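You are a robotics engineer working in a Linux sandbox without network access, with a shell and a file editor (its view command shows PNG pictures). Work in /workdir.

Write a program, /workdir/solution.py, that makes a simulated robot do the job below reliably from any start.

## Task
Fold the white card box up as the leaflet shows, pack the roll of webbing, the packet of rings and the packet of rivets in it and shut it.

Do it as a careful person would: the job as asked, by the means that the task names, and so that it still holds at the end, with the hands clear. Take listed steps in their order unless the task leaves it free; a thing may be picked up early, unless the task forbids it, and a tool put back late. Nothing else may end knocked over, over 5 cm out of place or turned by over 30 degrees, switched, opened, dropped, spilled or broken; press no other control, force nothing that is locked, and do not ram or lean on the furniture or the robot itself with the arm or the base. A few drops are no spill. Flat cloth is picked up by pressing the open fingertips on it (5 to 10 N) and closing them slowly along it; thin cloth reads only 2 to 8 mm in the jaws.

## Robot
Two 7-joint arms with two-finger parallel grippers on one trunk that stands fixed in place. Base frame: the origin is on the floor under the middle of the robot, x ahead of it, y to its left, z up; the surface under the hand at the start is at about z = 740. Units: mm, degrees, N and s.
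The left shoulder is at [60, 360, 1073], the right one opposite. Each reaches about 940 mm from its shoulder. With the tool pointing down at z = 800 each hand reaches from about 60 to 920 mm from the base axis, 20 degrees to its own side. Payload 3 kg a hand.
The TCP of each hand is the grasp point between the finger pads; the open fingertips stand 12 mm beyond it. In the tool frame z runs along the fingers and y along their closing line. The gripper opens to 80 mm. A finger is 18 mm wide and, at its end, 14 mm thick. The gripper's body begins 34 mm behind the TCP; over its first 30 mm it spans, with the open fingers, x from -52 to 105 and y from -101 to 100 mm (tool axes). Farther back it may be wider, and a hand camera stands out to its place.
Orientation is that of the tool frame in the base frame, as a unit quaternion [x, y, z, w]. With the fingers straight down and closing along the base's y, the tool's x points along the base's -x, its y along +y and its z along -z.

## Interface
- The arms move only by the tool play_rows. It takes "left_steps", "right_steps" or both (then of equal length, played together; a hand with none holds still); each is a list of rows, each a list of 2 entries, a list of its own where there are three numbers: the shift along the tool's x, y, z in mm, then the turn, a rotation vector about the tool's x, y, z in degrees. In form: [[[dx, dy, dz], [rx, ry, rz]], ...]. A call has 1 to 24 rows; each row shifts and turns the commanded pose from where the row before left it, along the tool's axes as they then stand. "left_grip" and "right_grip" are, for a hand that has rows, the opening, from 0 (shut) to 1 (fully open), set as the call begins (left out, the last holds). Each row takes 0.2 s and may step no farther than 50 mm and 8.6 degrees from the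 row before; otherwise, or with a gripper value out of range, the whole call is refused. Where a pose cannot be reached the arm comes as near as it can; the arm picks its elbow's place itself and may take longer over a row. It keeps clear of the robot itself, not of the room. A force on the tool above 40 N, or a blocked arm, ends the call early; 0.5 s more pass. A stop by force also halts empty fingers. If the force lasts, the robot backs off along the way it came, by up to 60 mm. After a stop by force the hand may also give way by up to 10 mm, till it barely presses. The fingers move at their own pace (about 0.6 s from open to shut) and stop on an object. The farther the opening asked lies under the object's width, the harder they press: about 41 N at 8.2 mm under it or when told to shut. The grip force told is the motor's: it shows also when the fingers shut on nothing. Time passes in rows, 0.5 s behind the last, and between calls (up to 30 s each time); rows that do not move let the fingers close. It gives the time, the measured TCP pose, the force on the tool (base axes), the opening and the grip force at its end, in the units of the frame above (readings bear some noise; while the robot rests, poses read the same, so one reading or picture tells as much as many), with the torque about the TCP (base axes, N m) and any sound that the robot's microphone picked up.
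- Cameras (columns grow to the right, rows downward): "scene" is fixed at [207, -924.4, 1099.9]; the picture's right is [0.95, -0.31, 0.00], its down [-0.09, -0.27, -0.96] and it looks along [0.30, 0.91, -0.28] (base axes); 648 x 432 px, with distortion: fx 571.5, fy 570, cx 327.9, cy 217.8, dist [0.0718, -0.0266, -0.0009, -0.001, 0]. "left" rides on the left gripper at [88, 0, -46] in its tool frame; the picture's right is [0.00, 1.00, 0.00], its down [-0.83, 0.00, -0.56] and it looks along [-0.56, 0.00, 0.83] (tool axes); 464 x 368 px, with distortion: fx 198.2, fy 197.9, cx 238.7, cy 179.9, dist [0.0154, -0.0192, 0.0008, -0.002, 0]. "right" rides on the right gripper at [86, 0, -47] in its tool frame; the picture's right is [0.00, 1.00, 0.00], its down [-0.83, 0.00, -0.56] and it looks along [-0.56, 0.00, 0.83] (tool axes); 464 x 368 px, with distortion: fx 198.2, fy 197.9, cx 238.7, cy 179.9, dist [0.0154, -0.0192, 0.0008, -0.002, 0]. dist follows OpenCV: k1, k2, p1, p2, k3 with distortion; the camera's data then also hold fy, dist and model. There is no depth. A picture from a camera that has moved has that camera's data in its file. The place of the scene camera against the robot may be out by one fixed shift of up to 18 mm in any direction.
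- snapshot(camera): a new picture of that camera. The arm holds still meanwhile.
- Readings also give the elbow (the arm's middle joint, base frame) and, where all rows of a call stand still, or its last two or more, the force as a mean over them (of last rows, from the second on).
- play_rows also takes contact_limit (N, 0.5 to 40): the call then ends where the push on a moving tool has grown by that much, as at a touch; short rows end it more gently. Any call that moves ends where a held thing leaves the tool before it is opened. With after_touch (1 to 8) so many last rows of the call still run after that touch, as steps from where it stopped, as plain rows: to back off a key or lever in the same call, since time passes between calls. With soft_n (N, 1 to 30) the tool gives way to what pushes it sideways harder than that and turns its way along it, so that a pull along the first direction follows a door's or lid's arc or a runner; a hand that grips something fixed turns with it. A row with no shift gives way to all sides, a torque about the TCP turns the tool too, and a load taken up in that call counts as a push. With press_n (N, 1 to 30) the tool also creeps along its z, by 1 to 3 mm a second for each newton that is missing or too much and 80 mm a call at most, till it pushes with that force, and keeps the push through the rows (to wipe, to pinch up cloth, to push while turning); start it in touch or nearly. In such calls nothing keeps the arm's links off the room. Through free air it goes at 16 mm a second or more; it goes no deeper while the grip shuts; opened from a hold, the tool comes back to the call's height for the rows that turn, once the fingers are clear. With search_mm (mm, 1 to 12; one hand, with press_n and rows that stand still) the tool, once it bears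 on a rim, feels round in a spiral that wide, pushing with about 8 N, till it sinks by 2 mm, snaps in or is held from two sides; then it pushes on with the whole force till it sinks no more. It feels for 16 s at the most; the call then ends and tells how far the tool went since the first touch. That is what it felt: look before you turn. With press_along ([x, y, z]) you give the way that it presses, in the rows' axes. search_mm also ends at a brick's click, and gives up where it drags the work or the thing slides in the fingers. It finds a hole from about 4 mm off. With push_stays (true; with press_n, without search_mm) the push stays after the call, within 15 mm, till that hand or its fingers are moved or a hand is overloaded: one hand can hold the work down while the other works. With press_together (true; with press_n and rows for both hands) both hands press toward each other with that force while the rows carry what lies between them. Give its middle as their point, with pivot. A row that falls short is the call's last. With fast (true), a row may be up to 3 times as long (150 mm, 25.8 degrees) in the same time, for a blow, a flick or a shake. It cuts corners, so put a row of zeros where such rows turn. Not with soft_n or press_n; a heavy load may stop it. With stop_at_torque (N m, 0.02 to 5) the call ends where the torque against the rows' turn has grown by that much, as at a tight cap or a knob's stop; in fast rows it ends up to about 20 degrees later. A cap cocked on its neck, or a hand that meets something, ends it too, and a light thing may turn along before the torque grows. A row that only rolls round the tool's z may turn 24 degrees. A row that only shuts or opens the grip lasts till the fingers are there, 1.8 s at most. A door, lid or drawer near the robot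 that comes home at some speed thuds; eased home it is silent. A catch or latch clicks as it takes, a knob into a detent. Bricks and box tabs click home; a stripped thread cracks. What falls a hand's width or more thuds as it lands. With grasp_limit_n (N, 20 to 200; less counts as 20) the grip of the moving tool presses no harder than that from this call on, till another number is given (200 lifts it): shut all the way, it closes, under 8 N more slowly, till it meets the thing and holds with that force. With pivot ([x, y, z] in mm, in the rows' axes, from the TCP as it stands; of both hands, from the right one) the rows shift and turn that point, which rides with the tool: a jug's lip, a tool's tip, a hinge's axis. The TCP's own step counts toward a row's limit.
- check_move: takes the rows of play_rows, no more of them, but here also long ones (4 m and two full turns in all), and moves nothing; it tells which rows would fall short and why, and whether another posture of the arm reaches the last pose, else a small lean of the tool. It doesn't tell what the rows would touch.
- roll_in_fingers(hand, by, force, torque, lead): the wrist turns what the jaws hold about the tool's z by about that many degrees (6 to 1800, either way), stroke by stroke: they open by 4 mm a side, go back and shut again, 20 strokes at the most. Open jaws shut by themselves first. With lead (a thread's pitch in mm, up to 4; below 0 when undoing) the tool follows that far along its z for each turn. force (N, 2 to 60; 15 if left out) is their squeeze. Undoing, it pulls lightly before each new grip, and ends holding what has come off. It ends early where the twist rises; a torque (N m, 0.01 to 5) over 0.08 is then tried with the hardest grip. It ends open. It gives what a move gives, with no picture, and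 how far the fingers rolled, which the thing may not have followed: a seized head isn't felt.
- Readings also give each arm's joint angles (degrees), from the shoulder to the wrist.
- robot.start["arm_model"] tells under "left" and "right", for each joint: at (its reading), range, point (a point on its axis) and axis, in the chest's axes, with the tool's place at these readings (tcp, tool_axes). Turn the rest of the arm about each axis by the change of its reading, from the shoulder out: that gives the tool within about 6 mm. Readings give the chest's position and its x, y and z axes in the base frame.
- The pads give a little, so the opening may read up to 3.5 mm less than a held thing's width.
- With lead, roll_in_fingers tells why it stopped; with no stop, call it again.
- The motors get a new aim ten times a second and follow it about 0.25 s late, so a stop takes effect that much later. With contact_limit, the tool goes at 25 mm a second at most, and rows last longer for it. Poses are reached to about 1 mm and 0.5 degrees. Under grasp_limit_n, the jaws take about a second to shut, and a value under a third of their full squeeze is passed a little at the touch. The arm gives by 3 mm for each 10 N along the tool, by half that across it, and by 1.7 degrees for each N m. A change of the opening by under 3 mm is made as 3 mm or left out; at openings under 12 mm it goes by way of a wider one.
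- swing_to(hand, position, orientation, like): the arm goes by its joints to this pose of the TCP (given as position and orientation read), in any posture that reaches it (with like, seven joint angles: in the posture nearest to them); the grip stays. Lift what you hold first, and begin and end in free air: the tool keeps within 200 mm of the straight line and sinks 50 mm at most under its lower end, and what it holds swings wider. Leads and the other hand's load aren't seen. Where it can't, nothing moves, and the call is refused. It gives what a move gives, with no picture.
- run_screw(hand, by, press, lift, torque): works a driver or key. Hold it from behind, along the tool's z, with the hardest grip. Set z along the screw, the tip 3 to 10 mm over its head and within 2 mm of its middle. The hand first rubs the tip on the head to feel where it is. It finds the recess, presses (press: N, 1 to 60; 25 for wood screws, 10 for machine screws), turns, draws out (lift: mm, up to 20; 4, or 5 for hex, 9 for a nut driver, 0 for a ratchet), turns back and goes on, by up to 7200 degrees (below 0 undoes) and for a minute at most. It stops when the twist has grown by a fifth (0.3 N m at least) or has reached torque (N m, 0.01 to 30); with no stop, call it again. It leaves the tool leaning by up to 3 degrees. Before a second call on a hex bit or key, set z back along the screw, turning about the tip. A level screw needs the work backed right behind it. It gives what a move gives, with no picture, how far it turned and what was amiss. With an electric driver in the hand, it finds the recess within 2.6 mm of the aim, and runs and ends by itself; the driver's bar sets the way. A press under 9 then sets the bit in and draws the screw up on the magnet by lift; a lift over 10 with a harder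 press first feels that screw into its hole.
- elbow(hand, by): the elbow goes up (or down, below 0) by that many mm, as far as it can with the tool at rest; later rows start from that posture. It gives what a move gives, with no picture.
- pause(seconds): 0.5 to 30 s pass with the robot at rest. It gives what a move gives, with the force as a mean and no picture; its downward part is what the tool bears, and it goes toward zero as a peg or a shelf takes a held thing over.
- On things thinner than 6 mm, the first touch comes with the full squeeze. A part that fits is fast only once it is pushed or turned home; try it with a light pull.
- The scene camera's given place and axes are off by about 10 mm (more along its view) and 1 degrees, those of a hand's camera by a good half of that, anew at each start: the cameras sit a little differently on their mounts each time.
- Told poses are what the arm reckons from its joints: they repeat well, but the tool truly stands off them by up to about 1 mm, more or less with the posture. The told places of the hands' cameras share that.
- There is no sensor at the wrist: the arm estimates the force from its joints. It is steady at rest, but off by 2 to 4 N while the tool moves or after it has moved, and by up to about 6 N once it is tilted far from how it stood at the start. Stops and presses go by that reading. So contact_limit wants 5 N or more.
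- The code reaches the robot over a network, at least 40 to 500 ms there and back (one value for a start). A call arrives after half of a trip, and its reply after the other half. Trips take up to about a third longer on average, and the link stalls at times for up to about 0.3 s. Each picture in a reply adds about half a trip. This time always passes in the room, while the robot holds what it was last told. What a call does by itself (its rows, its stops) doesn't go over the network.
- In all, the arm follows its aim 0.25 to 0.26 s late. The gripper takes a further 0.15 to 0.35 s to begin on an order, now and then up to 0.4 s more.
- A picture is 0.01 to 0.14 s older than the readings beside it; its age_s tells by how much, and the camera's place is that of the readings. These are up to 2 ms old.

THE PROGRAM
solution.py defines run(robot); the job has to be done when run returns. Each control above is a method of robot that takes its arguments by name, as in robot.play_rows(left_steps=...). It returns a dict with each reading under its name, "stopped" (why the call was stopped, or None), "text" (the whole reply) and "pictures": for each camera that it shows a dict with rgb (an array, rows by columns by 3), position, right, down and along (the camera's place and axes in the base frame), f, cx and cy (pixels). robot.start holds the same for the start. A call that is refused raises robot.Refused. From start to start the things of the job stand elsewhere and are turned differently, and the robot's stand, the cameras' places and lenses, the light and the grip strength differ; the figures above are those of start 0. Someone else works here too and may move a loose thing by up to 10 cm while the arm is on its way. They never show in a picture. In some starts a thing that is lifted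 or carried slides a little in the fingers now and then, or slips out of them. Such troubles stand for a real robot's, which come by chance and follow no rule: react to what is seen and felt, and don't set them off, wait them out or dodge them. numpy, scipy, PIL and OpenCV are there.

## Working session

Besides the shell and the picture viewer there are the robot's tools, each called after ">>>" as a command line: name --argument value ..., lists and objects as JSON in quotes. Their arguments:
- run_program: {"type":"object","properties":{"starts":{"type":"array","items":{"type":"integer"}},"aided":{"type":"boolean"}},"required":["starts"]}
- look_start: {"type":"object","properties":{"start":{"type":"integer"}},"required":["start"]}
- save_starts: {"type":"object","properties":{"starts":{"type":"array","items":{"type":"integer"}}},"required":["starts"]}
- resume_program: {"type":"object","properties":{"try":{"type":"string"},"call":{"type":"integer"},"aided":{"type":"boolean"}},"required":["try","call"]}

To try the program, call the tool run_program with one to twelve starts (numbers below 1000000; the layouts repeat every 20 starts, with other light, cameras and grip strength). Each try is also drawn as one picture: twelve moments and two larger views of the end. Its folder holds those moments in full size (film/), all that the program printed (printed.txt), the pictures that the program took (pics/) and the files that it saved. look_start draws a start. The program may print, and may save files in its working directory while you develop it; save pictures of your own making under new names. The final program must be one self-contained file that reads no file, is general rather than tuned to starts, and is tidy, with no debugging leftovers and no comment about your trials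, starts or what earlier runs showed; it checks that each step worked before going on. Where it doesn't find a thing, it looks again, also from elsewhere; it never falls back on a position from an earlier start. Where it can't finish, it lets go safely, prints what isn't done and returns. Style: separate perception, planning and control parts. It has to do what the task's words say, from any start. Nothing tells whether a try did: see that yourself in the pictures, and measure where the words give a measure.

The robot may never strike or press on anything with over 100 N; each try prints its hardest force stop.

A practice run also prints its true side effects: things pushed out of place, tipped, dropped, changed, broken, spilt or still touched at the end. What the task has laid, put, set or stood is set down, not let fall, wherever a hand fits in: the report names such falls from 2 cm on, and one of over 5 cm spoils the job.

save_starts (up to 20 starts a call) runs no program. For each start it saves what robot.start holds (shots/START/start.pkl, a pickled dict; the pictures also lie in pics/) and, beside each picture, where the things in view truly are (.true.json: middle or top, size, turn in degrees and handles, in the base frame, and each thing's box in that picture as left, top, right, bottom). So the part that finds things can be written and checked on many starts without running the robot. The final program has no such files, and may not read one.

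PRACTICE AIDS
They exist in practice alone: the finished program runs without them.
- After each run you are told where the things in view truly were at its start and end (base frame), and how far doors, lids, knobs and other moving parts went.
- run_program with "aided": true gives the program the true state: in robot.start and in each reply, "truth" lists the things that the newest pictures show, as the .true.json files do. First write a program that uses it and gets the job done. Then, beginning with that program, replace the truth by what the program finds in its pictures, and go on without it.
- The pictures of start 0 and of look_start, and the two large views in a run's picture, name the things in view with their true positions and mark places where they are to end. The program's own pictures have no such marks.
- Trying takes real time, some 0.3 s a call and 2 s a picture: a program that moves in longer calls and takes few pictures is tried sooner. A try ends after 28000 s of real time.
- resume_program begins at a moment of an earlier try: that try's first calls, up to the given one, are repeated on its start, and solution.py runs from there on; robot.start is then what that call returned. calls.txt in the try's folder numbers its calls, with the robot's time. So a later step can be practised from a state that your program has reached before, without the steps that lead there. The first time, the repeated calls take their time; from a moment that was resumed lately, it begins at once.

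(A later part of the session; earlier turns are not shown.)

>>> run_program --starts '[21,24,25,27,36,39]' --aided true

```text
start 21: the program ran to its end; ended at 1612 s after 752 calls; force stops 3, the hardest at 40 N; side effects: none; picture: runs/113_start21/film.png
truly, at the start (base frame, mm): white card box middle [481.0, -182.0, 741.0], turned 4.0 degrees; roll of webbing middle [531.0, -434.0, 750.0], turned -3.0 degrees; white card box inside top [481.0, -180.0, 743.0], turned 4.0 degrees; packet of rings middle [301.0, -443.0, 750.0], turned 101.0 degrees; packet of rivets middle [322.0, 281.0, 750.0], turned 104.0 degrees; white card box inner wall middle [494.0, -351.0, 741.0], turned to -0.0 degrees (shut 90.0, open 0.0); white card box wall top middle [492.0, -323.0, 741.0], turned to -0.0 degrees (shut 90.0, open 0.0); white card box front wall middle [490.0, -294.0, 741.0], turned to -0.0 degrees (shut 90.0, open 0.0); white card box right front ear middle [606.0, -286.0, 741.0], turned to -0.0 degrees (shut 90.0, open 0.0); white card box left front ear middle [373.0, -303.0, 741.0], turned to -0.0 degrees (shut 90.0, open 0.0); leaflet middle [746.0, 41.0, 873.0], turned -93.0 degrees; white card box right back ear middle [590.0, -62.0, 741.0], turned to 0.0 degrees (shut 90.0, open 0.0); white card box back wall middle [473.0, -70.0, 741.0], turned to -0.0 degrees (shut 90.0, open 0.0); white card box right lid wing middle [571.0, 48.0, 741.0], turned to 0.0 degrees (shut 90.0, open 0.0); suitcase wheel middle [545.0, -745.0, 746.0], turned -90.0 degrees; white card box lid middle [465.0, 37.0, 741.0], turned to 0.0 degrees (shut 90.0, open 0.0)
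truly, at the end (base frame, mm): white card box middle [463.0, -105.0, 741.0], turned -10.0 degrees; roll of webbing middle [421.0, -106.0, 753.0], turned -44.0 degrees; white card box inside top [464.0, -104.0, 743.0], turned -10.0 degrees; packet of rings middle [471.0, -53.0, 753.0], turned -10.0 degrees; packet of rivets middle [500.0, -133.0, 753.0], turned 170.0 degrees; white card box wall top middle [449.0, -187.0, 793.0], turned to 86.1 degrees (shut 90.0, open 0.0); white card box front wall middle [448.0, -191.0, 767.0], turned to 89.5 degrees (shut 90.0, open 0.0); white card box inner wall middle [449.0, -184.0, 768.0], turned to 93.1 degrees (shut 90.0, open 0.0); white card box lid flap middle [450.0, -179.0, 771.0], turned to 87.1 degrees (shut 90.0, open 0.0); white card box lid middle [464.0, -98.0, 792.0], turned to 92.6 degrees (shut 90.0, open 0.0); white card box right lid wing middle [548.0, -116.0, 772.0], turned to 95.7 degrees (shut 90.0, open 0.0); white card box right side middle [554.0, -121.0, 767.0], turned to 89.5 degrees (shut 90.0, open 0.0); white card box left lid wing middle [379.0, -86.0, 772.0], turned to 91.7 degrees (shut 90.0, open 0.0); white card box left side middle [373.0, -89.0, 767.0], turned to 89.9 degrees (shut 90.0, open 0.0); white card box right back ear middle [540.0, -34.0, 767.0], turned to 89.4 degrees (shut 90.0, open 0.0); white card box back wall middle [478.0, -19.0, 767.0], turned to 87.6 degrees (shut 90.0, open 0.0)
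truly, parts that move: white card box inner wall turns from 90 (shut) to 0 (open) degrees: -0 at the start, -0 to 123.3 on the way, 93.1 at the end; white card box wall top turns from 90 (shut) to 0 (open) degrees: -0 at the start, -0.6 to 88.9 on the way, 86.1 at the end; white card box front wall turns from 90 (shut) to 0 (open) degrees: -0 at the start, -0.1 to 90.6 on the way, 89.5 at the end; white card box right front ear turns from 90 (shut) to 0 (open) degrees: -0 at the start, -46.4 to 165.8 on the way, 89.6 at the end; white card box left front ear turns from 90 (shut) to 0 (open) degrees: -0 at the start, -46.3 to 164.8 on the way, 89.6 at the end; white card box right back ear turns from 90 (shut) to 0 (open) degrees: 0 at the start, -53.2 to 163.2 on the way, 89.4 at the end; white card box back wall turns from 90 (shut) to 0 (open) degrees: -0 at the start, -0.1 to 90.5 on the way, 87.6 at the end; white card box right lid wing turns from 90 (shut) to 0 (open) degrees: 0 at the start, 0 to 170.4 on the way, 95.7 at the end
moving the packet of rivets aside: the fingers missed the packet of rivets
[261] STOP ['succeeds', 'roll_front', 'bite'] stopped in row 2 (left hand): the force on the tool passed its limit at 40 N (the readings are from after the stop); the commanded pose is n
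locking the front wall: stopped in row 2 (left hand): the force on the tool passed its limit at 40 N (the readings are from after the stop); the commanded pose is now the measured one
[296] STOP ['__enter__', 'pinching', 'work'] stopped in row 1 (left hand): the force on the tool passed its limit at 40 N (the readings are from after the stop); the commanded pose is n
[494] STOP ['act', 'stroke', 'work'] stopped in row 2 (left hand): the arm was blocked (hand on something outside); the commanded pose is now the measured one
[608] STOP ['succeeds', 'put_in', 'transfer'] stopped in row 7 (right hand): the held thing left the tool; the commanded pose is now the measured one
packing the roll of webbing: stopped in row 7 (right hand): the held thing left the tool; the commanded pose is now the measured one
packing the packet of rivets: the box seems to have moved
[677] STOP ['rest', 'lift_off', 'work'] left hand out of reach, approached as far as the arm can: row 2 (row 2: the arm would meet the robot's body; short by 23.0 mm and 2.0 degree
[720] STOP ['close_lid', 'lay_lid_over', 'work'] stopped in row 16 (right hand): the force on the tool passed its limit at 40 N (the readings are from after the stop); the commanded pose is
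DONE

start 24: the program ran to its end; ended at 1197 s after 538 calls; force stops 0; side effects: none; picture: runs/113_start24/film.png
truly, at the start (base frame, mm): white card box middle [475.0, 110.0, 741.0], turned 157.0 degrees; roll of webbing middle [356.0, -367.0, 750.0], turned 50.0 degrees; white card box inside top [474.0, 108.0, 743.0], turned 157.0 degrees; packet of rings middle [470.0, -269.0, 750.0], turned 89.0 degrees; packet of rivets middle [663.0, 385.0, 750.0], turned 170.0 degrees; white card box left lid wing middle [487.0, -137.0, 741.0], turned to 0.0 degrees (shut 90.0, open 0.0); white card box lid middle [390.0, -92.0, 741.0], turned to 0.0 degrees (shut 90.0, open 0.0); white card box lid flap middle [350.0, -187.0, 741.0], turned to 0.0 degrees (shut 90.0, open 0.0); white card box front wall middle [518.0, 213.0, 741.0], turned to -0.0 degrees (shut 90.0, open 0.0); white card box wall top middle [529.0, 240.0, 741.0], turned to -0.0 degrees (shut 90.0, open 0.0); white card box left back ear middle [539.0, -39.0, 741.0], turned to 0.0 degrees (shut 90.0, open 0.0); white card box right front ear middle [410.0, 259.0, 741.0], turned to -0.0 degrees (shut 90.0, open 0.0); white card box inner wall middle [540.0, 266.0, 741.0], turned to -0.0 degrees (shut 90.0, open 0.0); white card box right side middle [367.0, 155.0, 741.0], turned to 0.0 degrees (shut 90.0, open 0.0); white card box back wall middle [431.0, 6.0, 741.0], turned to -0.0 degrees (shut 90.0, open 0.0); white card box left front ear middle [626.0, 168.0, 741.0], turned to -0.0 degrees (shut 90.0, open 0.0)
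truly, at the end (base frame, mm): white card box inside top [458.0, 102.0, 743.0], turned -168.0 degrees; white card box wall top middle [440.0, 185.0, 793.0], turned to 84.8 degrees (shut 90.0, open 0.0); white card box front wall middle [439.0, 188.0, 767.0], turned to 89.5 degrees (shut 90.0, open 0.0); white card box lid flap middle [442.0, 177.0, 773.0], turned to 87.7 degrees (shut 90.0, open 0.0); white card box inner wall middle [441.0, 181.0, 768.0], turned to 94.4 degrees (shut 90.0, open 0.0); white card box left lid wing middle [542.0, 118.0, 774.0], turned to 94.7 degrees (shut 90.0, open 0.0); white card box left side middle [547.0, 122.0, 767.0], turned to 89.5 degrees (shut 90.0, open 0.0); white card box lid middle [459.0, 96.0, 793.0], turned to 91.9 degrees (shut 90.0, open 0.0); white card box right lid wing middle [372.0, 82.0, 774.0], turned to 88.0 degrees (shut 90.0, open 0.0); white card box right side middle [368.0, 84.0, 767.0], turned to 89.9 degrees (shut 90.0, open 0.0); white card box back wall middle [475.0, 18.0, 767.0], turned to 87.5 degrees (shut 90.0, open 0.0); suitcase wheel middle [500.0, -695.0, 746.0], turned -90.0 degrees; suitcase wheel middle [595.0, -695.0, 746.0], turned -90.0 degrees; axle pin middle [410.0, -720.0, 766.0], turned -90.0 degrees; calculator middle [870.0, 400.0, 750.0], turned -98.0 degrees
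truly, parts that move: white card box left lid wing turns from 90 (shut) to 0 (open) degrees: 0 at the start, 0 to 168.8 on the way, 94.7 at the end; white card box lid turns from 90 (shut) to 0 (open) degrees: 0 at the start, -0.7 to 91.9 on the way, 91.9 at the end; white card box lid flap turns from 90 (shut) to 0 (open) degrees: 0 at the start, 0 to 146.1 on the way, 87.7 at the end; white card box front wall turns from 90 (shut) to 0 (open) degrees: -0 at the start, -0.1 to 90.5 on the way, 89.5 at the end; white card box wall top turns from 90 (shut) to 0 (open) degrees: -0 at the start, -0.5 to 86.3 on the way, 84.8 at the end; white card box left back ear turns from 90 (shut) to 0 (open) degrees: 0 at the start, -52.2 to 164.2 on the way, 89.4 at the end; white card box right front ear turns from 90 (shut) to 0 (open) degrees: -0 at the start, -46.6 to 165.2 on the way, 89.6 at the end; white card box inner wall turns from 90 (shut) to 0 (open) degrees: -0 at the start, -0 to 129.5 on the way, 94.4 at the end
packing the packet of rivets: the box seems to have moved
DONE

start 25: the program ran to its end; ended at 1218 s after 630 calls; force stops 1, the hardest at 40 N; side effects: none; picture: runs/113_start25/film.png
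truly, at the start (base frame, mm): white card box middle [440.0, -10.0, 741.0], turned 12.0 degrees; roll of webbing middle [361.0, -285.0, 750.0], turned 133.0 degrees; white card box inside top [440.0, -9.0, 743.0], turned 12.0 degrees; packet of rings middle [471.0, -335.0, 750.0], turned -102.0 degrees; packet of rivets middle [575.0, 432.0, 750.0], turned 141.0 degrees; white card box right lid wing middle [497.0, 230.0, 741.0], turned to 0.0 degrees (shut 90.0, open 0.0); leaflet middle [742.0, 150.0, 873.0], turned -101.0 degrees; white card box right back ear middle [531.0, 124.0, 741.0], turned to 0.0 degrees (shut 90.0, open 0.0); white card box lid middle [393.0, 204.0, 741.0], turned to 0.0 degrees (shut 90.0, open 0.0); white card box back wall middle [416.0, 99.0, 741.0], turned to -0.0 degrees (shut 90.0, open 0.0); white card box lid flap middle [371.0, 304.0, 741.0], turned to 0.0 degrees (shut 90.0, open 0.0); white card box inner wall middle [477.0, -176.0, 741.0], turned to -0.0 degrees (shut 90.0, open 0.0); white card box right side middle [555.0, 15.0, 741.0], turned to 0.0 degrees (shut 90.0, open 0.0); white card box right front ear middle [579.0, -95.0, 741.0], turned to -0.0 degrees (shut 90.0, open 0.0); white card box wall top middle [470.0, -148.0, 741.0], turned to -0.0 degrees (shut 90.0, open 0.0); white card box front wall middle [464.0, -120.0, 741.0], turned to -0.0 degrees (shut 90.0, open 0.0)
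truly, at the end (base frame, mm): white card box middle [459.0, -105.0, 741.0], turned -10.0 degrees; roll of webbing middle [419.0, -107.0, 753.0], turned 93.0 degrees; white card box inside top [459.0, -103.0, 743.0], turned -10.0 degrees; packet of rings middle [470.0, -54.0, 753.0], turned 170.0 degrees; packet of rivets middle [492.0, -134.0, 753.0], turned 170.0 degrees; white card box wall top middle [444.0, -187.0, 793.0], turned to 85.1 degrees (shut 90.0, open 0.0); white card box front wall middle [444.0, -191.0, 767.0], turned to 89.5 degrees (shut 90.0, open 0.0); white card box inner wall middle [445.0, -183.0, 768.0], turned to 94.1 degrees (shut 90.0, open 0.0); white card box lid flap middle [446.0, -179.0, 772.0], turned to 87.4 degrees (shut 90.0, open 0.0); white card box left front ear middle [383.0, -176.0, 767.0], turned to 89.6 degrees (shut 90.0, open 0.0); white card box lid middle [460.0, -98.0, 793.0], turned to 92.3 degrees (shut 90.0, open 0.0); white card box right lid wing middle [544.0, -116.0, 773.0], turned to 93.4 degrees (shut 90.0, open 0.0); white card box right side middle [549.0, -121.0, 767.0], turned to 89.5 degrees (shut 90.0, open 0.0); white card box left lid wing middle [374.0, -86.0, 773.0], turned to 90.3 degrees (shut 90.0, open 0.0); white card box left side middle [369.0, -89.0, 767.0], turned to 89.8 degrees (shut 90.0, open 0.0); suitcase wheel middle [450.0, -645.0, 746.0], turned -90.0 degrees
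truly, parts that move: white card box right lid wing turns from 90 (shut) to 0 (open) degrees: 0 at the start, 0 to 169.6 on the way, 93.4 at the end; white card box right back ear turns from 90 (shut) to 0 (open) degrees: 0 at the start, -53.5 to 163.4 on the way, 89.4 at the end; white card box lid turns from 90 (shut) to 0 (open) degrees: 0 at the start, -0.7 to 92.4 on the way, 92.3 at the end; white card box back wall turns from 90 (shut) to 0 (open) degrees: -0 at the start, -0.1 to 90.5 on the way, 87.5 at the end; white card box lid flap turns from 90 (shut) to 0 (open) degrees: 0 at the start, 0 to 144.9 on the way, 87.4 at the end; white card box inner wall turns from 90 (shut) to 0 (open) degrees: -0 at the start, -0 to 134.4 on the way, 94.1 at the end; white card box right side turns from 90 (shut) to 0 (open) degrees: 0 at the start, 0 to 153.2 on the way, 89.5 at the end; white card box right front ear turns from 90 (shut) to 0 (open) degrees: -0 at the start, -46.6 to 164.2 on the way, 89.6 at the end
[50] STOP ['succeeds', 'park', 'transfer'] stopped in row 5 (right hand): the held thing left the tool; the commanded pose is now the measured one
moving the packet of rings aside: stopped in row 5 (right hand): the held thing left the tool; the commanded pose is now the measured one
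[387] STOP ['rest', 'lift_off', 'work'] left hand out of reach, approached as far as the arm can: row 3 (row 3: the arm would meet the robot's body; short by 6.0 mm and 1.0 degrees
[388] STOP ['rest', 'lift_off', 'work'] left hand out of reach, approached as far as the arm can: row 1 (row 1: the arm would meet the robot's body; short by 6.0 mm and 1.0 degrees
[389] STOP ['rest', 'lift_off', 'work'] left hand out of reach, approached as far as the arm can: row 1 (row 1: the arm would meet the robot's body; short by 5.0 mm and 1.0 degrees
folding the far wing: left hand out of reach, approached as far as the arm can: row 1 (row 1: the arm would meet the robot's body; short by 5.0 mm and 1.0 degrees)
[414] STOP ['rest', 'lift_off', 'work'] left hand out of reach, approached as far as the arm can: row 3 (row 3: the arm would meet the robot's body; short by 6.0 mm and 1.0 degrees
[415] STOP ['rest', 'lift_off', 'work'] left hand out of reach, approached as far as the arm can: row 1 (row 1: the arm would meet the robot's body; short by 7.0 mm and 1.0 degrees
[416] STOP ['rest', 'lift_off', 'work'] left hand out of reach, approached as far as the arm can: row 1 (row 1: the arm would meet the robot's body; short by 7.0 mm and 1.0 degrees
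folding the far wing: left hand out of reach, approached as far as the arm can: row 1 (row 1: the arm would meet the robot's body; short by 7.0 mm and 1.0 degrees)
[457] STOP ['act', 'stroke', 'work'] stopped in row 7 (left hand): the arm was blocked (hand on something outside); the commanded pose is now the measured one
[598] STOP ['close_lid', 'lay_lid_over', 'work'] stopped in row 16 (right hand): the force on the tool passed its limit at 40 N (the readings are from after the stop); the commanded pose is
DONE

start 27: the program ran to its end; ended at 1199 s after 562 calls; force stops 0; side effects: none; picture: runs/113_start27/film.png
truly, at the start (base frame, mm): white card box middle [582.0, -99.0, 741.0], turned 151.0 degrees; roll of webbing middle [551.0, -554.0, 750.0], turned 112.0 degrees; white card box inside top [581.0, -100.0, 743.0], turned 151.0 degrees; packet of rings middle [828.0, -369.0, 750.0], turned 88.0 degrees; packet of rivets middle [477.0, 284.0, 750.0], turned -169.0 degrees; white card box wall top middle [650.0, 25.0, 741.0], turned to -0.0 degrees (shut 90.0, open 0.0); white card box inner wall middle [664.0, 50.0, 741.0], turned to -0.0 degrees (shut 90.0, open 0.0); white card box front wall middle [636.0, 0.0, 741.0], turned to -0.0 degrees (shut 90.0, open 0.0); white card box lid flap middle [428.0, -381.0, 741.0], turned to 0.0 degrees (shut 90.0, open 0.0); white card box lid middle [477.0, -291.0, 741.0], turned to 0.0 degrees (shut 90.0, open 0.0); white card box left front ear middle [739.0, -56.0, 741.0], turned to -0.0 degrees (shut 90.0, open 0.0); white card box right front ear middle [534.0, 56.0, 741.0], turned to -0.0 degrees (shut 90.0, open 0.0); white card box left lid wing middle [569.0, -345.0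, 741.0], turned to 0.0 degrees (shut 90.0, open 0.0); white card box right lid wing middle [381.0, -243.0, 741.0], turned to 0.0 degrees (shut 90.0, open 0.0); leaflet middle [927.0, -9.0, 873.0], turned -91.0 degrees; white card box left side middle [685.0, -155.0, 741.0], turned to 0.0 degrees (shut 90.0, open 0.0)
truly, at the end (base frame, mm): white card box middle [545.0, 106.0, 741.0], turned -168.0 degrees; white card box inside top [546.0, 104.0, 743.0], turned -168.0 degrees; white card box wall top middle [528.0, 188.0, 793.0], turned to 87.0 degrees (shut 90.0, open 0.0); white card box front wall middle [527.0, 191.0, 767.0], turned to 89.4 degrees (shut 90.0, open 0.0); white card box lid flap middle [529.0, 179.0, 773.0], turned to 87.7 degrees (shut 90.0, open 0.0); white card box inner wall middle [529.0, 184.0, 768.0], turned to 92.1 degrees (shut 90.0, open 0.0); white card box lid middle [547.0, 99.0, 793.0], turned to 91.9 degrees (shut 90.0, open 0.0); white card box right lid wing middle [463.0, 85.0, 774.0], turned to 95.3 degrees (shut 90.0, open 0.0); white card box right side middle [456.0, 87.0, 767.0], turned to 89.8 degrees (shut 90.0, open 0.0); white card box left lid wing middle [630.0, 120.0, 774.0], turned to 94.0 degrees (shut 90.0, open 0.0); white card box left side middle [635.0, 125.0, 767.0], turned to 89.5 degrees (shut 90.0, open 0.0); white card box back wall middle [564.0, 20.0, 767.0], turned to 87.5 degrees (shut 90.0, open 0.0); suitcase wheel middle [600.0, -695.0, 746.0], turned -90.0 degrees; axle pin middle [510.0, -720.0, 766.0], turned -90.0 degrees; suitcase wheel middle [695.0, -695.0, 746.0], turned -90.0 degrees
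truly, parts that move: white card box wall top turns from 90 (shut) to 0 (open) degrees: -0 at the start, -0.4 to 89 on the way, 87 at the end; white card box inner wall turns from 90 (shut) to 0 (open) degrees: -0 at the start, -0 to 122.4 on the way, 92.1 at the end; white card box front wall turns from 90 (shut) to 0 (open) degrees: -0 at the start, -0.1 to 90.5 on the way, 89.4 at the end; white card box lid flap turns from 90 (shut) to 0 (open) degrees: 0 at the start, 0 to 146.1 on the way, 87.7 at the end; white card box lid turns from 90 (shut) to 0 (open) degrees: 0 at the start, -0.7 to 92 on the way, 91.9 at the end; white card box left front ear turns from 90 (shut) to 0 (open) degrees: -0 at the start, -46.7 to 164.6 on the way, 89.6 at the end; white card box right front ear turns from 90 (shut) to 0 (open) degrees: -0 at the start, -46.7 to 165.9 on the way, 89.6 at the end; white card box left lid wing turns from 90 (shut) to 0 (open) degrees: 0 at the start, 0 to 169.2 on the way, 94 at the end
[221] STOP ['roll_front', 'latch', 'work'] stopped in row 3 (left hand): the held thing left the tool; the commanded pose is now the measured one
DONE

start 36: the program ran to its end; ended at 1439 s after 603 calls; force stops 3, the hardest at 40 N; side effects: none; picture: runs/113_start36/film.png
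truly, at the start (base frame, mm): white card box middle [429.0, -54.0, 741.0], turned -14.0 degrees; roll of webbing middle [289.0, -289.0, 750.0], turned 170.0 degrees; white card box inside top [429.0, -52.0, 743.0], turned -14.0 degrees; packet of rings middle [438.0, -355.0, 750.0], turned 63.0 degrees; packet of rivets middle [504.0, 377.0, 750.0], turned -41.0 degrees; white card box back wall middle [457.0, 55.0, 741.0], turned to -0.0 degrees (shut 90.0, open 0.0); white card box lid middle [484.0, 159.0, 741.0], turned to 0.0 degrees (shut 90.0, open 0.0); white card box right back ear middle [570.0, 25.0, 741.0], turned to 0.0 degrees (shut 90.0, open 0.0); white card box right lid wing middle [588.0, 135.0, 741.0], turned to 0.0 degrees (shut 90.0, open 0.0); white card box left back ear middle [344.0, 84.0, 741.0], turned to 0.0 degrees (shut 90.0, open 0.0); white card box left lid wing middle [381.0, 188.0, 741.0], turned to 0.0 degrees (shut 90.0, open 0.0); white card box right side middle [543.0, -83.0, 741.0], turned to 0.0 degrees (shut 90.0, open 0.0); white card box lid flap middle [509.0, 258.0, 741.0], turned to 0.0 degrees (shut 90.0, open 0.0); white card box left side middle [316.0, -25.0, 741.0], turned to 0.0 degrees (shut 90.0, open 0.0); leaflet middle [751.0, 107.0, 873.0], turned -77.0 degrees; white card box front wall middle [401.0, -163.0, 741.0], turned to -0.0 degrees (shut 90.0, open 0.0)
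truly, at the end (base frame, mm): white card box middle [425.0, -105.0, 741.0], turned -10.0 degrees; roll of webbing middle [383.0, -107.0, 753.0], turned 131.0 degrees; white card box inside top [425.0, -104.0, 743.0], turned -10.0 degrees; packet of rings middle [432.0, -54.0, 753.0], turned -9.0 degrees; packet of rivets middle [458.0, -133.0, 753.0], turned -11.0 degrees; white card box wall top middle [410.0, -188.0, 793.0], turned to 80.2 degrees (shut 90.0, open 0.0); white card box front wall middle [410.0, -191.0, 767.0], turned to 89.5 degrees (shut 90.0, open 0.0); white card box inner wall middle [411.0, -184.0, 769.0], turned to 98.9 degrees (shut 90.0, open 0.0); white card box right side middle [515.0, -121.0, 767.0], turned to 89.5 degrees (shut 90.0, open 0.0); white card box right lid wing middle [511.0, -118.0, 769.0], turned to 88.0 degrees (shut 90.0, open 0.0); white card box lid middle [425.0, -101.0, 789.0], turned to 92.2 degrees (shut 90.0, open 0.0); suitcase wheel middle [450.0, -645.0, 746.0], turned -90.0 degrees; suitcase wheel middle [545.0, -645.0, 746.0], turned -90.0 degrees; white card box left lid wing middle [339.0, -88.0, 769.0], turned to 88.0 degrees (shut 90.0, open 0.0); white card box left side middle [334.0, -90.0, 767.0], turned to 90.1 degrees (shut 90.0, open 0.0); white card box right back ear middle [501.0, -34.0, 767.0], turned to 89.7 degrees (shut 90.0, open 0.0)
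truly, parts that move: white card box back wall turns from 90 (shut) to 0 (open) degrees: -0 at the start, -0.2 to 90.5 on the way, 90.2 at the end; white card box lid turns from 90 (shut) to 0 (open) degrees: 0 at the start, -0.8 to 92.2 on the way, 92.2 at the end; white card box right back ear turns from 90 (shut) to 0 (open) degrees: 0 at the start, -53 to 162.6 on the way, 89.7 at the end; white card box right lid wing turns from 90 (shut) to 0 (open) degrees: 0 at the start, 0 to 164.8 on the way, 88 at the end; white card box left back ear turns from 90 (shut) to 0 (open) degrees: 0 at the start, -48.6 to 165 on the way, 89.7 at the end; white card box left lid wing turns from 90 (shut) to 0 (open) degrees: 0 at the start, 0 to 165.6 on the way, 88 at the end; white card box right side turns from 90 (shut) to 0 (open) degrees: 0 at the start, 0 to 153.1 on the way, 89.5 at the end; white card box lid flap turns from 90 (shut) to 0 (open) degrees: 0 at the start, 0 to 145.4 on the way, 88.1 at the end
[72] STOP ['act', 'stroke', 'bite'] stopped in row 3 (right hand): the force on the tool passed its limit at 40 N (the readings are from after the stop); the commanded pose is 
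folding the near side: stopped in row 3 (right hand): the force on the tool passed its limit at 40 N (the readings are from after the stop); the commanded pose is now the measured one
[104] STOP ['act', 'stroke', 'bite'] stopped in row 3 (right hand): the force on the tool passed its limit at 40 N (the readings are from after the stop); the commanded pose is 
folding the near side: stopped in row 3 (right hand): the force on the tool passed its limit at 40 N (the readings are from after the stop); the commanded pose is now the measured one
[571] STOP ['close_lid', 'lay_lid_over', 'work'] stopped in row 17 (right hand): the force on the tool passed its limit at 40 N (the readings are from after the stop); the commanded pose is
DONE

start 39: the program ran to its end; ended at 451 s after 219 calls; force stops 0; side effects: none; picture: runs/113_start39/film.png
truly, at the start (base frame, mm): white card box middle [678.0, -32.0, 741.0], turned 24.0 degrees; roll of webbing middle [613.0, -278.0, 750.0], turned 178.0 degrees; white card box inside top [677.0, -30.0, 743.0], turned 24.0 degrees; packet of rings middle [663.0, -436.0, 750.0], turned -146.0 degrees; packet of rivets middle [634.0, 392.0, 750.0], turned -47.0 degrees; white card box back wall middle [632.0, 71.0, 741.0], turned to -0.0 degrees (shut 90.0, open 0.0); white card box lid middle [589.0, 169.0, 741.0], turned to -0.0 degrees (shut 90.0, open 0.0); white card box right lid wing middle [685.0, 215.0, 741.0], turned to 0.0 degrees (shut 90.0, open 0.0); white card box right back ear middle [740.0, 118.0, 741.0], turned to 0.0 degrees (shut 90.0, open 0.0); white card box lid flap middle [548.0, 262.0, 741.0], turned to -0.0 degrees (shut 90.0, open 0.0); white card box left lid wing middle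 [490.0, 128.0, 741.0], turned to 0.0 degrees (shut 90.0, open 0.0); white card box left back ear middle [526.0, 23.0, 741.0], turned to 0.0 degrees (shut 90.0, open 0.0); white card box right side middle [785.0, 15.0, 741.0], turned to 0.0 degrees (shut 90.0, open 0.0); white card box left side middle [571.0, -79.0, 741.0], turned to 0.0 degrees (shut 90.0, open 0.0); white card box front wall middle [723.0, -135.0, 741.0], turned to -0.0 degrees (shut 90.0, open 0.0); white card box right front ear middle [830.0, -87.0, 741.0], turned to -0.0 degrees (shut 90.0, open 0.0)
truly, at the end (base frame, mm): white card box middle [594.0, -109.0, 742.0], turned -11.0 degrees; roll of webbing middle [716.0, -521.0, 750.0], turned 178.0 degrees; white card box inside top [594.0, -107.0, 743.0], turned -11.0 degrees; packet of rings middle [561.0, -597.0, 750.0], turned -146.0 degrees; packet of rivets middle [634.0, 392.0, 750.0], turned -47.0 degrees; white card box inner wall middle [562.0, -275.0, 742.0], turned to 0.2 degrees (shut 90.0, open 0.0); white card box left front ear middle [471.0, -197.0, 767.0], turned to -23.2 degrees (shut 90.0, open 0.0); white card box wall top middle [567.0, -247.0, 742.0], turned to -0.2 degrees (shut 90.0, open 0.0); white card box front wall middle [573.0, -219.0, 742.0], turned to -0.0 degrees (shut 90.0, open 0.0); white card box right front ear middle [641.0, -204.0, 769.0], turned to 88.2 degrees (shut 90.0, open 0.0); white card box lid flap middle [655.0, 207.0, 742.0], turned to 0.0 degrees (shut 90.0, open 0.0); white card box left lid wing middle [532.0, 130.0, 742.0], turned to 0.1 degrees (shut 90.0, open 0.0); white card box left side middle [503.0, -91.0, 767.0], turned to 87.8 degrees (shut 90.0, open 0.0); white card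 box right side middle [685.0, -127.0, 767.0], turned to 86.7 degrees (shut 90.0, open 0.0); white card box lid middle [636.0, 106.0, 741.0], turned to 0.0 degrees (shut 90.0, open 0.0); white card box left back ear middle [512.0, 18.0, 767.0], turned to -24.6 degrees (shut 90.0, open 0.0)
truly, parts that move: white card box back wall turns from 90 (shut) to 0 (open) degrees: -0 at the start, -0.2 to 0.1 on the way, 0 at the end; white card box lid turns from 90 (shut) to 0 (open) degrees: -0 at the start, -0.1 to 0.2 on the way, 0 at the end; white card box right lid wing turns from 90 (shut) to 0 (open) degrees: 0 at the start, 0 to 0.1 on the way, 0.1 at the end; white card box right back ear turns from 90 (shut) to 0 (open) degrees: 0 at the start, -51.6 to 0.1 on the way, -25.8 at the end; white card box lid flap turns from 90 (shut) to 0 (open) degrees: -0 at the start, -0 to -0 on the way, 0 at the end; white card box left lid wing turns from 90 (shut) to 0 (open) degrees: 0 at the start, 0 to 0.1 on the way, 0.1 at the end; white card box left back ear turns from 90 (shut) to 0 (open) degrees: 0 at the start, -49.3 to 0.1 on the way, -24.6 at the end; white card box right side turns from 90 (shut) to 0 (open) degrees: 0 at the start, 0 to 152.7 on the way, 86.7 at the end
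[146] STOP ['fold_ear', 'succeeds', 'sweep_ear'] left hand out of reach, approached as far as the arm can: row 2 (row 2: the arm is stretched; short by 35.0 mm and 0.0 degrees)
turning the far back ear in: left hand out of reach, approached as far as the arm can: row 2 (row 2: the arm is stretched; short by 35.0 mm and 0.0 degrees)
[166] STOP ['fold_ear', 'succeeds', 'sweep_ear'] left hand out of reach, approached as far as the arm can: row 2 (row 2: the arm is stretched; short by 35.0 mm and 0.0 degrees)
turning the far back ear in: left hand out of reach, approached as far as the arm can: row 2 (row 2: the arm is stretched; short by 35.0 mm and 0.0 degrees)
[186] STOP ['fold_ear', 'succeeds', 'sweep_ear'] left hand out of reach, approached as far as the arm can: row 1 (row 1: the arm is stretched; short by 12.0 mm and 0.0 degrees)
turning the far back ear in: left hand out of reach, approached as far as the arm can: row 1 (row 1: the arm is stretched; short by 12.0 mm and 0.0 degrees)
[206] STOP ['fold_ear', 'succeeds', 'sweep_ear'] left hand out of reach, approached as far as the arm can: row 2 (row 2: the arm is stretched; short by 23.0 mm and 0.0 degrees)
turning the far back ear in: left hand out of reach, approached as far as the arm can: row 2 (row 2: the arm is stretched; short by 23.0 mm and 0.0 degrees)
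END turning the far back ear in GiveUp no success in turning the far back ear in
```

```bash
cd /workdir; grep -E "^(14[3-8]|18[4-7]|20[4-7]) " runs/113_start39/trace.txt | cut -c1-135; head -3 runs/113_start39/log.txt | cut -c1-250; for s in 21 24 25 27 36; do echo == $s; awk '/raising the back/{p=1} p' runs/113_start$s/log.txt | grep -E "==|tipped|inspect|approach 0\.[0-5]|bite|left " | sed 's/fw [0-9.]* r/r/; s/ iw.*tilt/ tilt/; s/gap.*clicks .//' | cut -c1-150 | grep -v "== fold"; done
```

```text
143 play_rows bear_down/work | l p[480 360 212] q[ -1 -11   1 151   0  40   0] e[ 81 359 659] | r p[ 567 -261   16] q[ -1  31  12 133  
144 play_rows sweep_ear/travel | l p[724 -34 129] q[  16   58   24   62  -23   64 -136] e[346 241 436] | r p[ 567 -261   16] q[ -1  31 
145 play_rows sweep_ear/travel | l p[745 -67 122] q[  28   76   14   28  -14   77 -156] e[339 189 333] | r p[ 567 -261   16] q[ -1  31 
146 play_rows fold_ear/sweep_ear | l p[744 -67  88] q[  29   78   11   28  -11   75 -157] e[338 189 319] | r p[ 567 -261   16] q[ -1  3
147 play_rows lift_off/work | l p[744 -66 110] q[  29   73    8   34   -8   74 -157] e[339 191 347] | r p[ 567 -261   16] q[ -1  31  12
148 play_rows rest/travel | l p[744 -66 110] q[  29   73    8   34   -8   74 -157] e[339 191 347] | r p[ 567 -261   16] q[ -1  31  12 1
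184 play_rows sweep_ear/travel | l p[724 -36 130] q[  17   58   23   62  -22   64 -136] e[346 239 435] | r p[ 566 -262   17] q[ -2  31 
185 play_rows sweep_ear/travel | l p[743 -68 122] q[  26   76   23   28  -23   78 -154] e[339 191 335] | r p[ 566 -262   17] q[ -2  31 
186 play_rows fold_ear/sweep_ear | l p[743 -69 100] q[  26   79   22   26  -22   77 -155] e[337 188 319] | r p[ 566 -262   17] q[ -2  3
187 play_rows lift_off/work | l p[743 -68 114] q[  27   75   17   31  -17   76 -155] e[340 192 339] | r p[ 566 -262   17] q[ -2  31  12
204 play_rows sweep_ear/travel | l p[723 -36 129] q[  17   58   23   62  -22   64 -136] e[345 238 436] | r p[ 565 -263   17] q[  0  31 
205 play_rows sweep_ear/travel | l p[743 -70 122] q[  26   77   22   27  -22   78 -155] e[338 188 331] | r p[ 565 -263   17] q[  0  31 
206 play_rows fold_ear/sweep_ear | l p[742 -69  77] q[  32   77    1   31   -1   72 -159] e[337 187 322] | r p[ 565 -263   17] q[  0  3
207 play_rows lift_off/work | l p[742 -69 109] q[  32   73    2   34   -2   73 -159] e[337 187 347] | r p[ 565 -263   17] q[  0  31  11
[0] == finding the box
[20] found [677.9 -30.6  23.9] [(590, -140.0, -10.0), (600, -105.0, -10.0), (585, -225.0, -5.0), (605, -165.0, -5.0), (655, -70.0, -10.0)] mirror 1
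[20] == drawing the box within reach
== 21
[362] == raising the back wall
[372] tipped         r 87.6 tilt 89 bw 88.7 l 0.2  r lag[0.7 2.  1.5] F[-0.9  1.1  1.9]
[376] tipped         r 87.5 tilt 38 bw 36.7 l None  r lag[0.8 0.7 0.6] F[-0.4  0.5 -1.1]
[383] inspect t=790 box 447.0 -94.3 -5.0 err 0.0 0.7 -0.0 | est b=0 bw=39 | true bw=39
[393] tipped         r 87.5 tilt 93 bw 90.5 l 2.3  r lag[0.3 2.2 1.8] F[-2.4  3.   1.8]
[397] tipped         r 87.4 tilt 42 bw 41.5 l -0.0  r lag[0.3 0.9 0.5] F[ 1.4  2.2 -0.4]
[404] inspect t=851 box 445.4 -92.9 -5.0 err -0.9 0.4 0.0 | est b=39 bw=39 | true b=39
[426] bite far wing dz 0.49 z 0.9 then 2.1 resisted 5.7
[427]    left 5.9
[441] inspect t=940 box 345.5 -104.9 -10.3 err -0.2 1.1 -0.3 | est b=39 bw=39 fwg=86 | true fwg=86
[462] inspect t=992 box 345.2 -104.7 -10.3 err -0.4 1.3 -0.3 | est b=39 bw=39 fwg=96 | true fwg=96
[489] bite near wing dz -0.42 z 0.9 then 0.7 resisted 5.5
[490]    left 4.4
[510] inspect t=1097 box 439.8 -105.5 -10.4 err -0.0 1.7 0.6 | est b=35 bw=35 nwg=72 | true nwg=73 bw=36 b=36
[546] inspect t=1174 box 443.4 -105.6 -5.1 err -0.2 0.8 -0.1 | est b=36 bw=36 nwg=91 | true nwg=92
[557] bite flap dz -0.18 z 0.9 then 1.2 resisted 4.2
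[558]    left 5.0
[571] inspect t=1233 box 443.0 -107.3 -5.1 err -0.5 1.2 -0.1 | est b=35 bw=36 fp=76 | true fp=75
[571] == setting the tray down
[591] tipped         r 87.0 tilt 0 bw 36.0 l -0.8  r lag[-0.3  0.6 -0.2] F[ 3.7  0.1 -0.5]
[599] inspect t=1288 box 462.7 -104.5 -9.7 err -0.3 0.5 0.3 | est b=0 bw=36 | true b=0
[599] == packing the roll of webbing
[619] inspect t=1320 box 464.3 -103.8 -9.8 err 1.3 1.2 0.2 | est bw=36 | true 
[636] == packing the packet of rings
[651] approach 0.59 [ 0.4 -0.4  0. ] -0.2
[656] == packing the packet of rivets
[668] approach 0.52 [-6.4  0.2  0. ] 0.1
[684] inspect t=1451 box 464.5 -103.3 -9.8 err 1.5 1.7 0.2 | est bw=36 | true 
[709] == checking the packing
[713] == shutting the lid
== 24
[251] == raising the back wall
[255] approach 0.54 [0.  2.2 0. ] -0.3
[261] tipped         r 85.5 tilt 91 bw 90.5 l 0.9  r lag[0.3 2.  3.3] F[-1.6 -2.9  5.7]
[265] tipped         r 85.4 tilt 41 bw 40.6 l None  r lag[ 0.1  0.6 -0.3] F[-1.7 -2.3 -0.9]
[272] inspect t=609 box 458.6 -102.1 -11.2 err -0.8 -1.2 -0.2 | est b=39 bw=39 | true bw=39 b=39
[294] bite far wing dz 0.33 z 0.9 then 2.6 resisted 5.4
[295]    left 6.0
[309] inspect t=697 box 415.1 -103.1 -10.5 err -0.2 -0.2 0.5 | est b=38 bw=39 fwg=85 | true fwg=85
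[330] inspect t=749 box 414.5 -103.0 -10.5 err -0.0 -0.9 0.5 | est b=38 bw=38 fwg=94 | true fwg=95
[358] bite near wing dz -0.08 z 0.4 then 0.1 resisted 5.2
[359]    left 3.8
[373] inspect t=843 box 459.2 -103.0 -11.8 err 0.0 -0.1 0.2 | est b=37 bw=37 nwg=87 | true nwg=88
[384] bite flap dz -0.05 z 0.9 then 0.7 resisted 5.6
[385]    left 5.4
[398] inspect t=902 box 458.6 -104.4 -11.9 err -0.7 -0.3 0.1 | est b=37 bw=37 fp=76 | true fp=76
[398] == setting the tray down
[407] tipped         r 85.0 tilt 0 bw 36.7 l -0.7  r lag[-0.2  0.7  0.8] F[-1.5  0.7  0. ]
[415] inspect t=935 box 456.8 -103.8 -11.8 err -0.2 -1.8 0.2 | est b=0 bw=36 | true b=0
[415] == packing the roll of webbing
[432] == packing the packet of rings
[441] approach 0.55 [ 0.1 -0.4  0. ] -0.1
[446] == packing the packet of rivets
[461] approach 0.38 [-2.2  5.   0. ] -2.7
[476] inspect t=1051 box 456.5 -105.0 -11.9 err -0.5 -3.0 0.1 | est bw=36 | true 
[500] == checking the packing
[504] == shutting the lid
== 25
[312] == raising the back wall
[322] tipped         r 86.5 tilt 86 bw 85.9 l -0.1  r lag[0.2 2.1 4. ] F[-0.9 -1.3  8.2]
[326] tipped         r 86.5 tilt 35 bw 34.7 l None  r lag[0.  0.4 0.8] F[-1.3  0.7 -0.8]
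[333] inspect t=626 box 405.7 -91.2 -10.1 err 1.7 -0.2 -0.1 | est b=0 bw=37 | true bw=37
[343] tipped         r 86.4 tilt 93 bw 90.2 l 2.5  r lag[0.  1.7 1.9] F[-0.7 -1.5  1.6]
[347] tipped         r 86.4 tilt 42 bw 41.8 l -0.0  r lag[0.1 1.1 0.9] F[-0.7  0.7 -1.1]
[354] inspect t=682 box 406.7 -90.0 -10.2 err 2.2 1.0 -0.2 | est b=39 bw=39 | true bw=40 b=40
[376] bite far wing dz -0.00 z 0.9 then 2.3 resisted 5.2
[377]    left 5.8
[397] inspect t=769 box 342.6 -105.2 -5.5 err 1.3 -0.0 -0.5 | est b=39 bw=39 fwg=84 | true fwg=85
[424] inspect t=822 box 342.2 -104.8 -5.5 err 0.8 1.4 -0.5 | est b=39 bw=39 fwg=93 | true fwg=94
[452] bite near wing dz 0.10 z 0.3 then 0.4 resisted 4.1
[453]    left 3.5
[472] inspect t=916 box 404.4 -104.5 -11.7 err 0.9 1.6 -0.7 | est b=37 bw=37 nwg=90 | true nwg=90
[483] bite flap dz 0.31 z 0.9 then 0.7 resisted 4.5
[484]    left 4.9
[497] inspect t=970 box 404.1 -106.1 -11.6 err 1.4 1.0 -0.6 | est b=37 bw=37 fp=75 | true fp=75
[497] == setting the tray down
[517] tipped         r 85.8 tilt 0 bw 36.7 l -0.7  r lag[-0.5  0.1  0.5] F[-2.6  0.1  7.3]
[525] inspect t=1017 box 459.9 -106.0 -9.9 err 1.9 0.0 0.1 | est b=0 bw=36 | true b=0
[525] == packing the roll of webbing
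[544] == packing the packet of rings
[564] == packing the packet of rivets
[581] == checking the packing
[591] == shutting the lid
== 27
[259] == raising the back wall
[281] tipped         r 87.7 tilt 89 bw 89.0 l 0.1  r lag[0.7 1.5 1.7] F[-0.9 -1.3  3.2]
[285] tipped         r 87.6 tilt 38 bw 37.3 l -0.4  r lag[0.4 0.5 0.2] F[-0.4 -1.1 -0.7]
[292] inspect t=602 box 505.9 -113.7 -10.1 err -0.1 1.3 -0.1 | est b=0 bw=39 | true bw=39
[302] tipped         r 87.6 tilt 93 bw 90.5 l 2.3  r lag[-0.1  1.2  1.5] F[-1.2 -2.   3.3]
[306] tipped         r 87.5 tilt 42 bw 41.9 l -0.0  r lag[-0.2  0.3  0.2] F[-1.3 -1.6  0. ]
[313] inspect t=661 box 504.6 -112.9 -10.3 err 0.1 1.1 -0.3 | est b=40 bw=40 | true b=40
[325] bite far wing dz 0.25 z 0.3 then 2.5 resisted 5.7
[326]    left 6.6
[340] inspect t=722 box 502.1 -113.7 -10.8 err -0.2 0.2 0.2 | est b=39 bw=39 fwg=85 | true fwg=85
[361] inspect t=769 box 500.9 -113.4 -10.7 err -0.4 0.6 0.3 | est b=39 bw=39 fwg=93 | true fwg=94
[388] bite near wing dz 0.63 z 0.9 then 0.8 resisted 4.1
[389]    left 3.7
[403] inspect t=859 box 545.8 -103.9 -11.9 err -0.4 1.1 0.1 | est b=38 bw=38 nwg=85 | true nwg=86
[428] inspect t=910 box 545.5 -104.5 -11.8 err 0.3 0.5 0.2 | est b=38 bw=38 nwg=94 | true nwg=95
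[439] bite flap dz 0.48 z 0.9 then 1.1 resisted 5.0
[440]    left 5.8
[453] inspect t=968 box 545.0 -105.1 -11.9 err -0.1 0.8 0.1 | est b=38 bw=38 fp=76 | true fp=75
[453] == setting the tray down
[462] tipped         r 87.2 tilt 0 bw 36.6 l -0.7  r lag[0.7 1.2 0.9] F[-2.8 -2.3  2.8]
[470] inspect t=998 box 543.9 -105.8 -11.9 err -1.1 -0.8 0.1 | est b=0 bw=36 | true b=0
[470] == packing the roll of webbing
[488] == packing the packet of rings
[498] approach 0.44 [-0.1  0.7  0. ] -0.3
[503] == packing the packet of rivets
[518] == checking the packing
[528] == shutting the lid
== 36
[336] == raising the back wall
[346] tipped         r 81.7 tilt 90 bw 89.6 l 0.0  r lag[0.1 1.  2.1] F[-1.6 -1.6  4.4]
[350] tipped         r 81.6 tilt 39 bw 37.9 l None  r lag[0.8 0.6 0.3] F[0.9 1.3 1.8]
[361] inspect t=852 box 411.3 -99.5 -5.4 err -0.1 0.9 -0.4 | est b=36 bw=37 | true bw=38 b=37
[383] bite far wing dz 0.15 z 0.9 then 2.2 resisted 4.4
[384]    left 5.8
[398] inspect t=950 box 346.0 -103.9 -10.2 err 0.0 1.3 -0.2 | est b=37 bw=37 fwg=88 | true fwg=88
[426] bite near wing dz 0.10 z 0.3 then 0.5 resisted 4.6
[427]    left 3.6
[441] inspect t=1059 box 409.2 -103.8 -6.7 err -0.7 1.5 0.3 | est b=37 bw=37 nwg=87 | true nwg=88
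[452] bite flap dz 0.03 z 0.9 then 1.2 resisted 4.4
[453]    left 4.9
[466] inspect t=1124 box 409.6 -104.9 -6.7 err -0.4 1.6 0.3 | est b=36 bw=37 fp=77 | true fp=77
[466] == setting the tray down
[486] tipped         r 81.3 tilt 0 bw 36.0 l -0.7  r lag[-0.1 -0.7  0.6] F[0.6 0.6 3.3]
[494] inspect t=1185 box 423.7 -104.8 -10.0 err -0.3 1.2 0.0 | est b=0 bw=36 | true b=0
[494] == packing the roll of webbing
[513] == packing the packet of rings
[528] approach 0.58 [1.3 0.9 0. ] -0.3
[533] == packing the packet of rivets
[554] == checking the packing
[564] == shutting the lid
```

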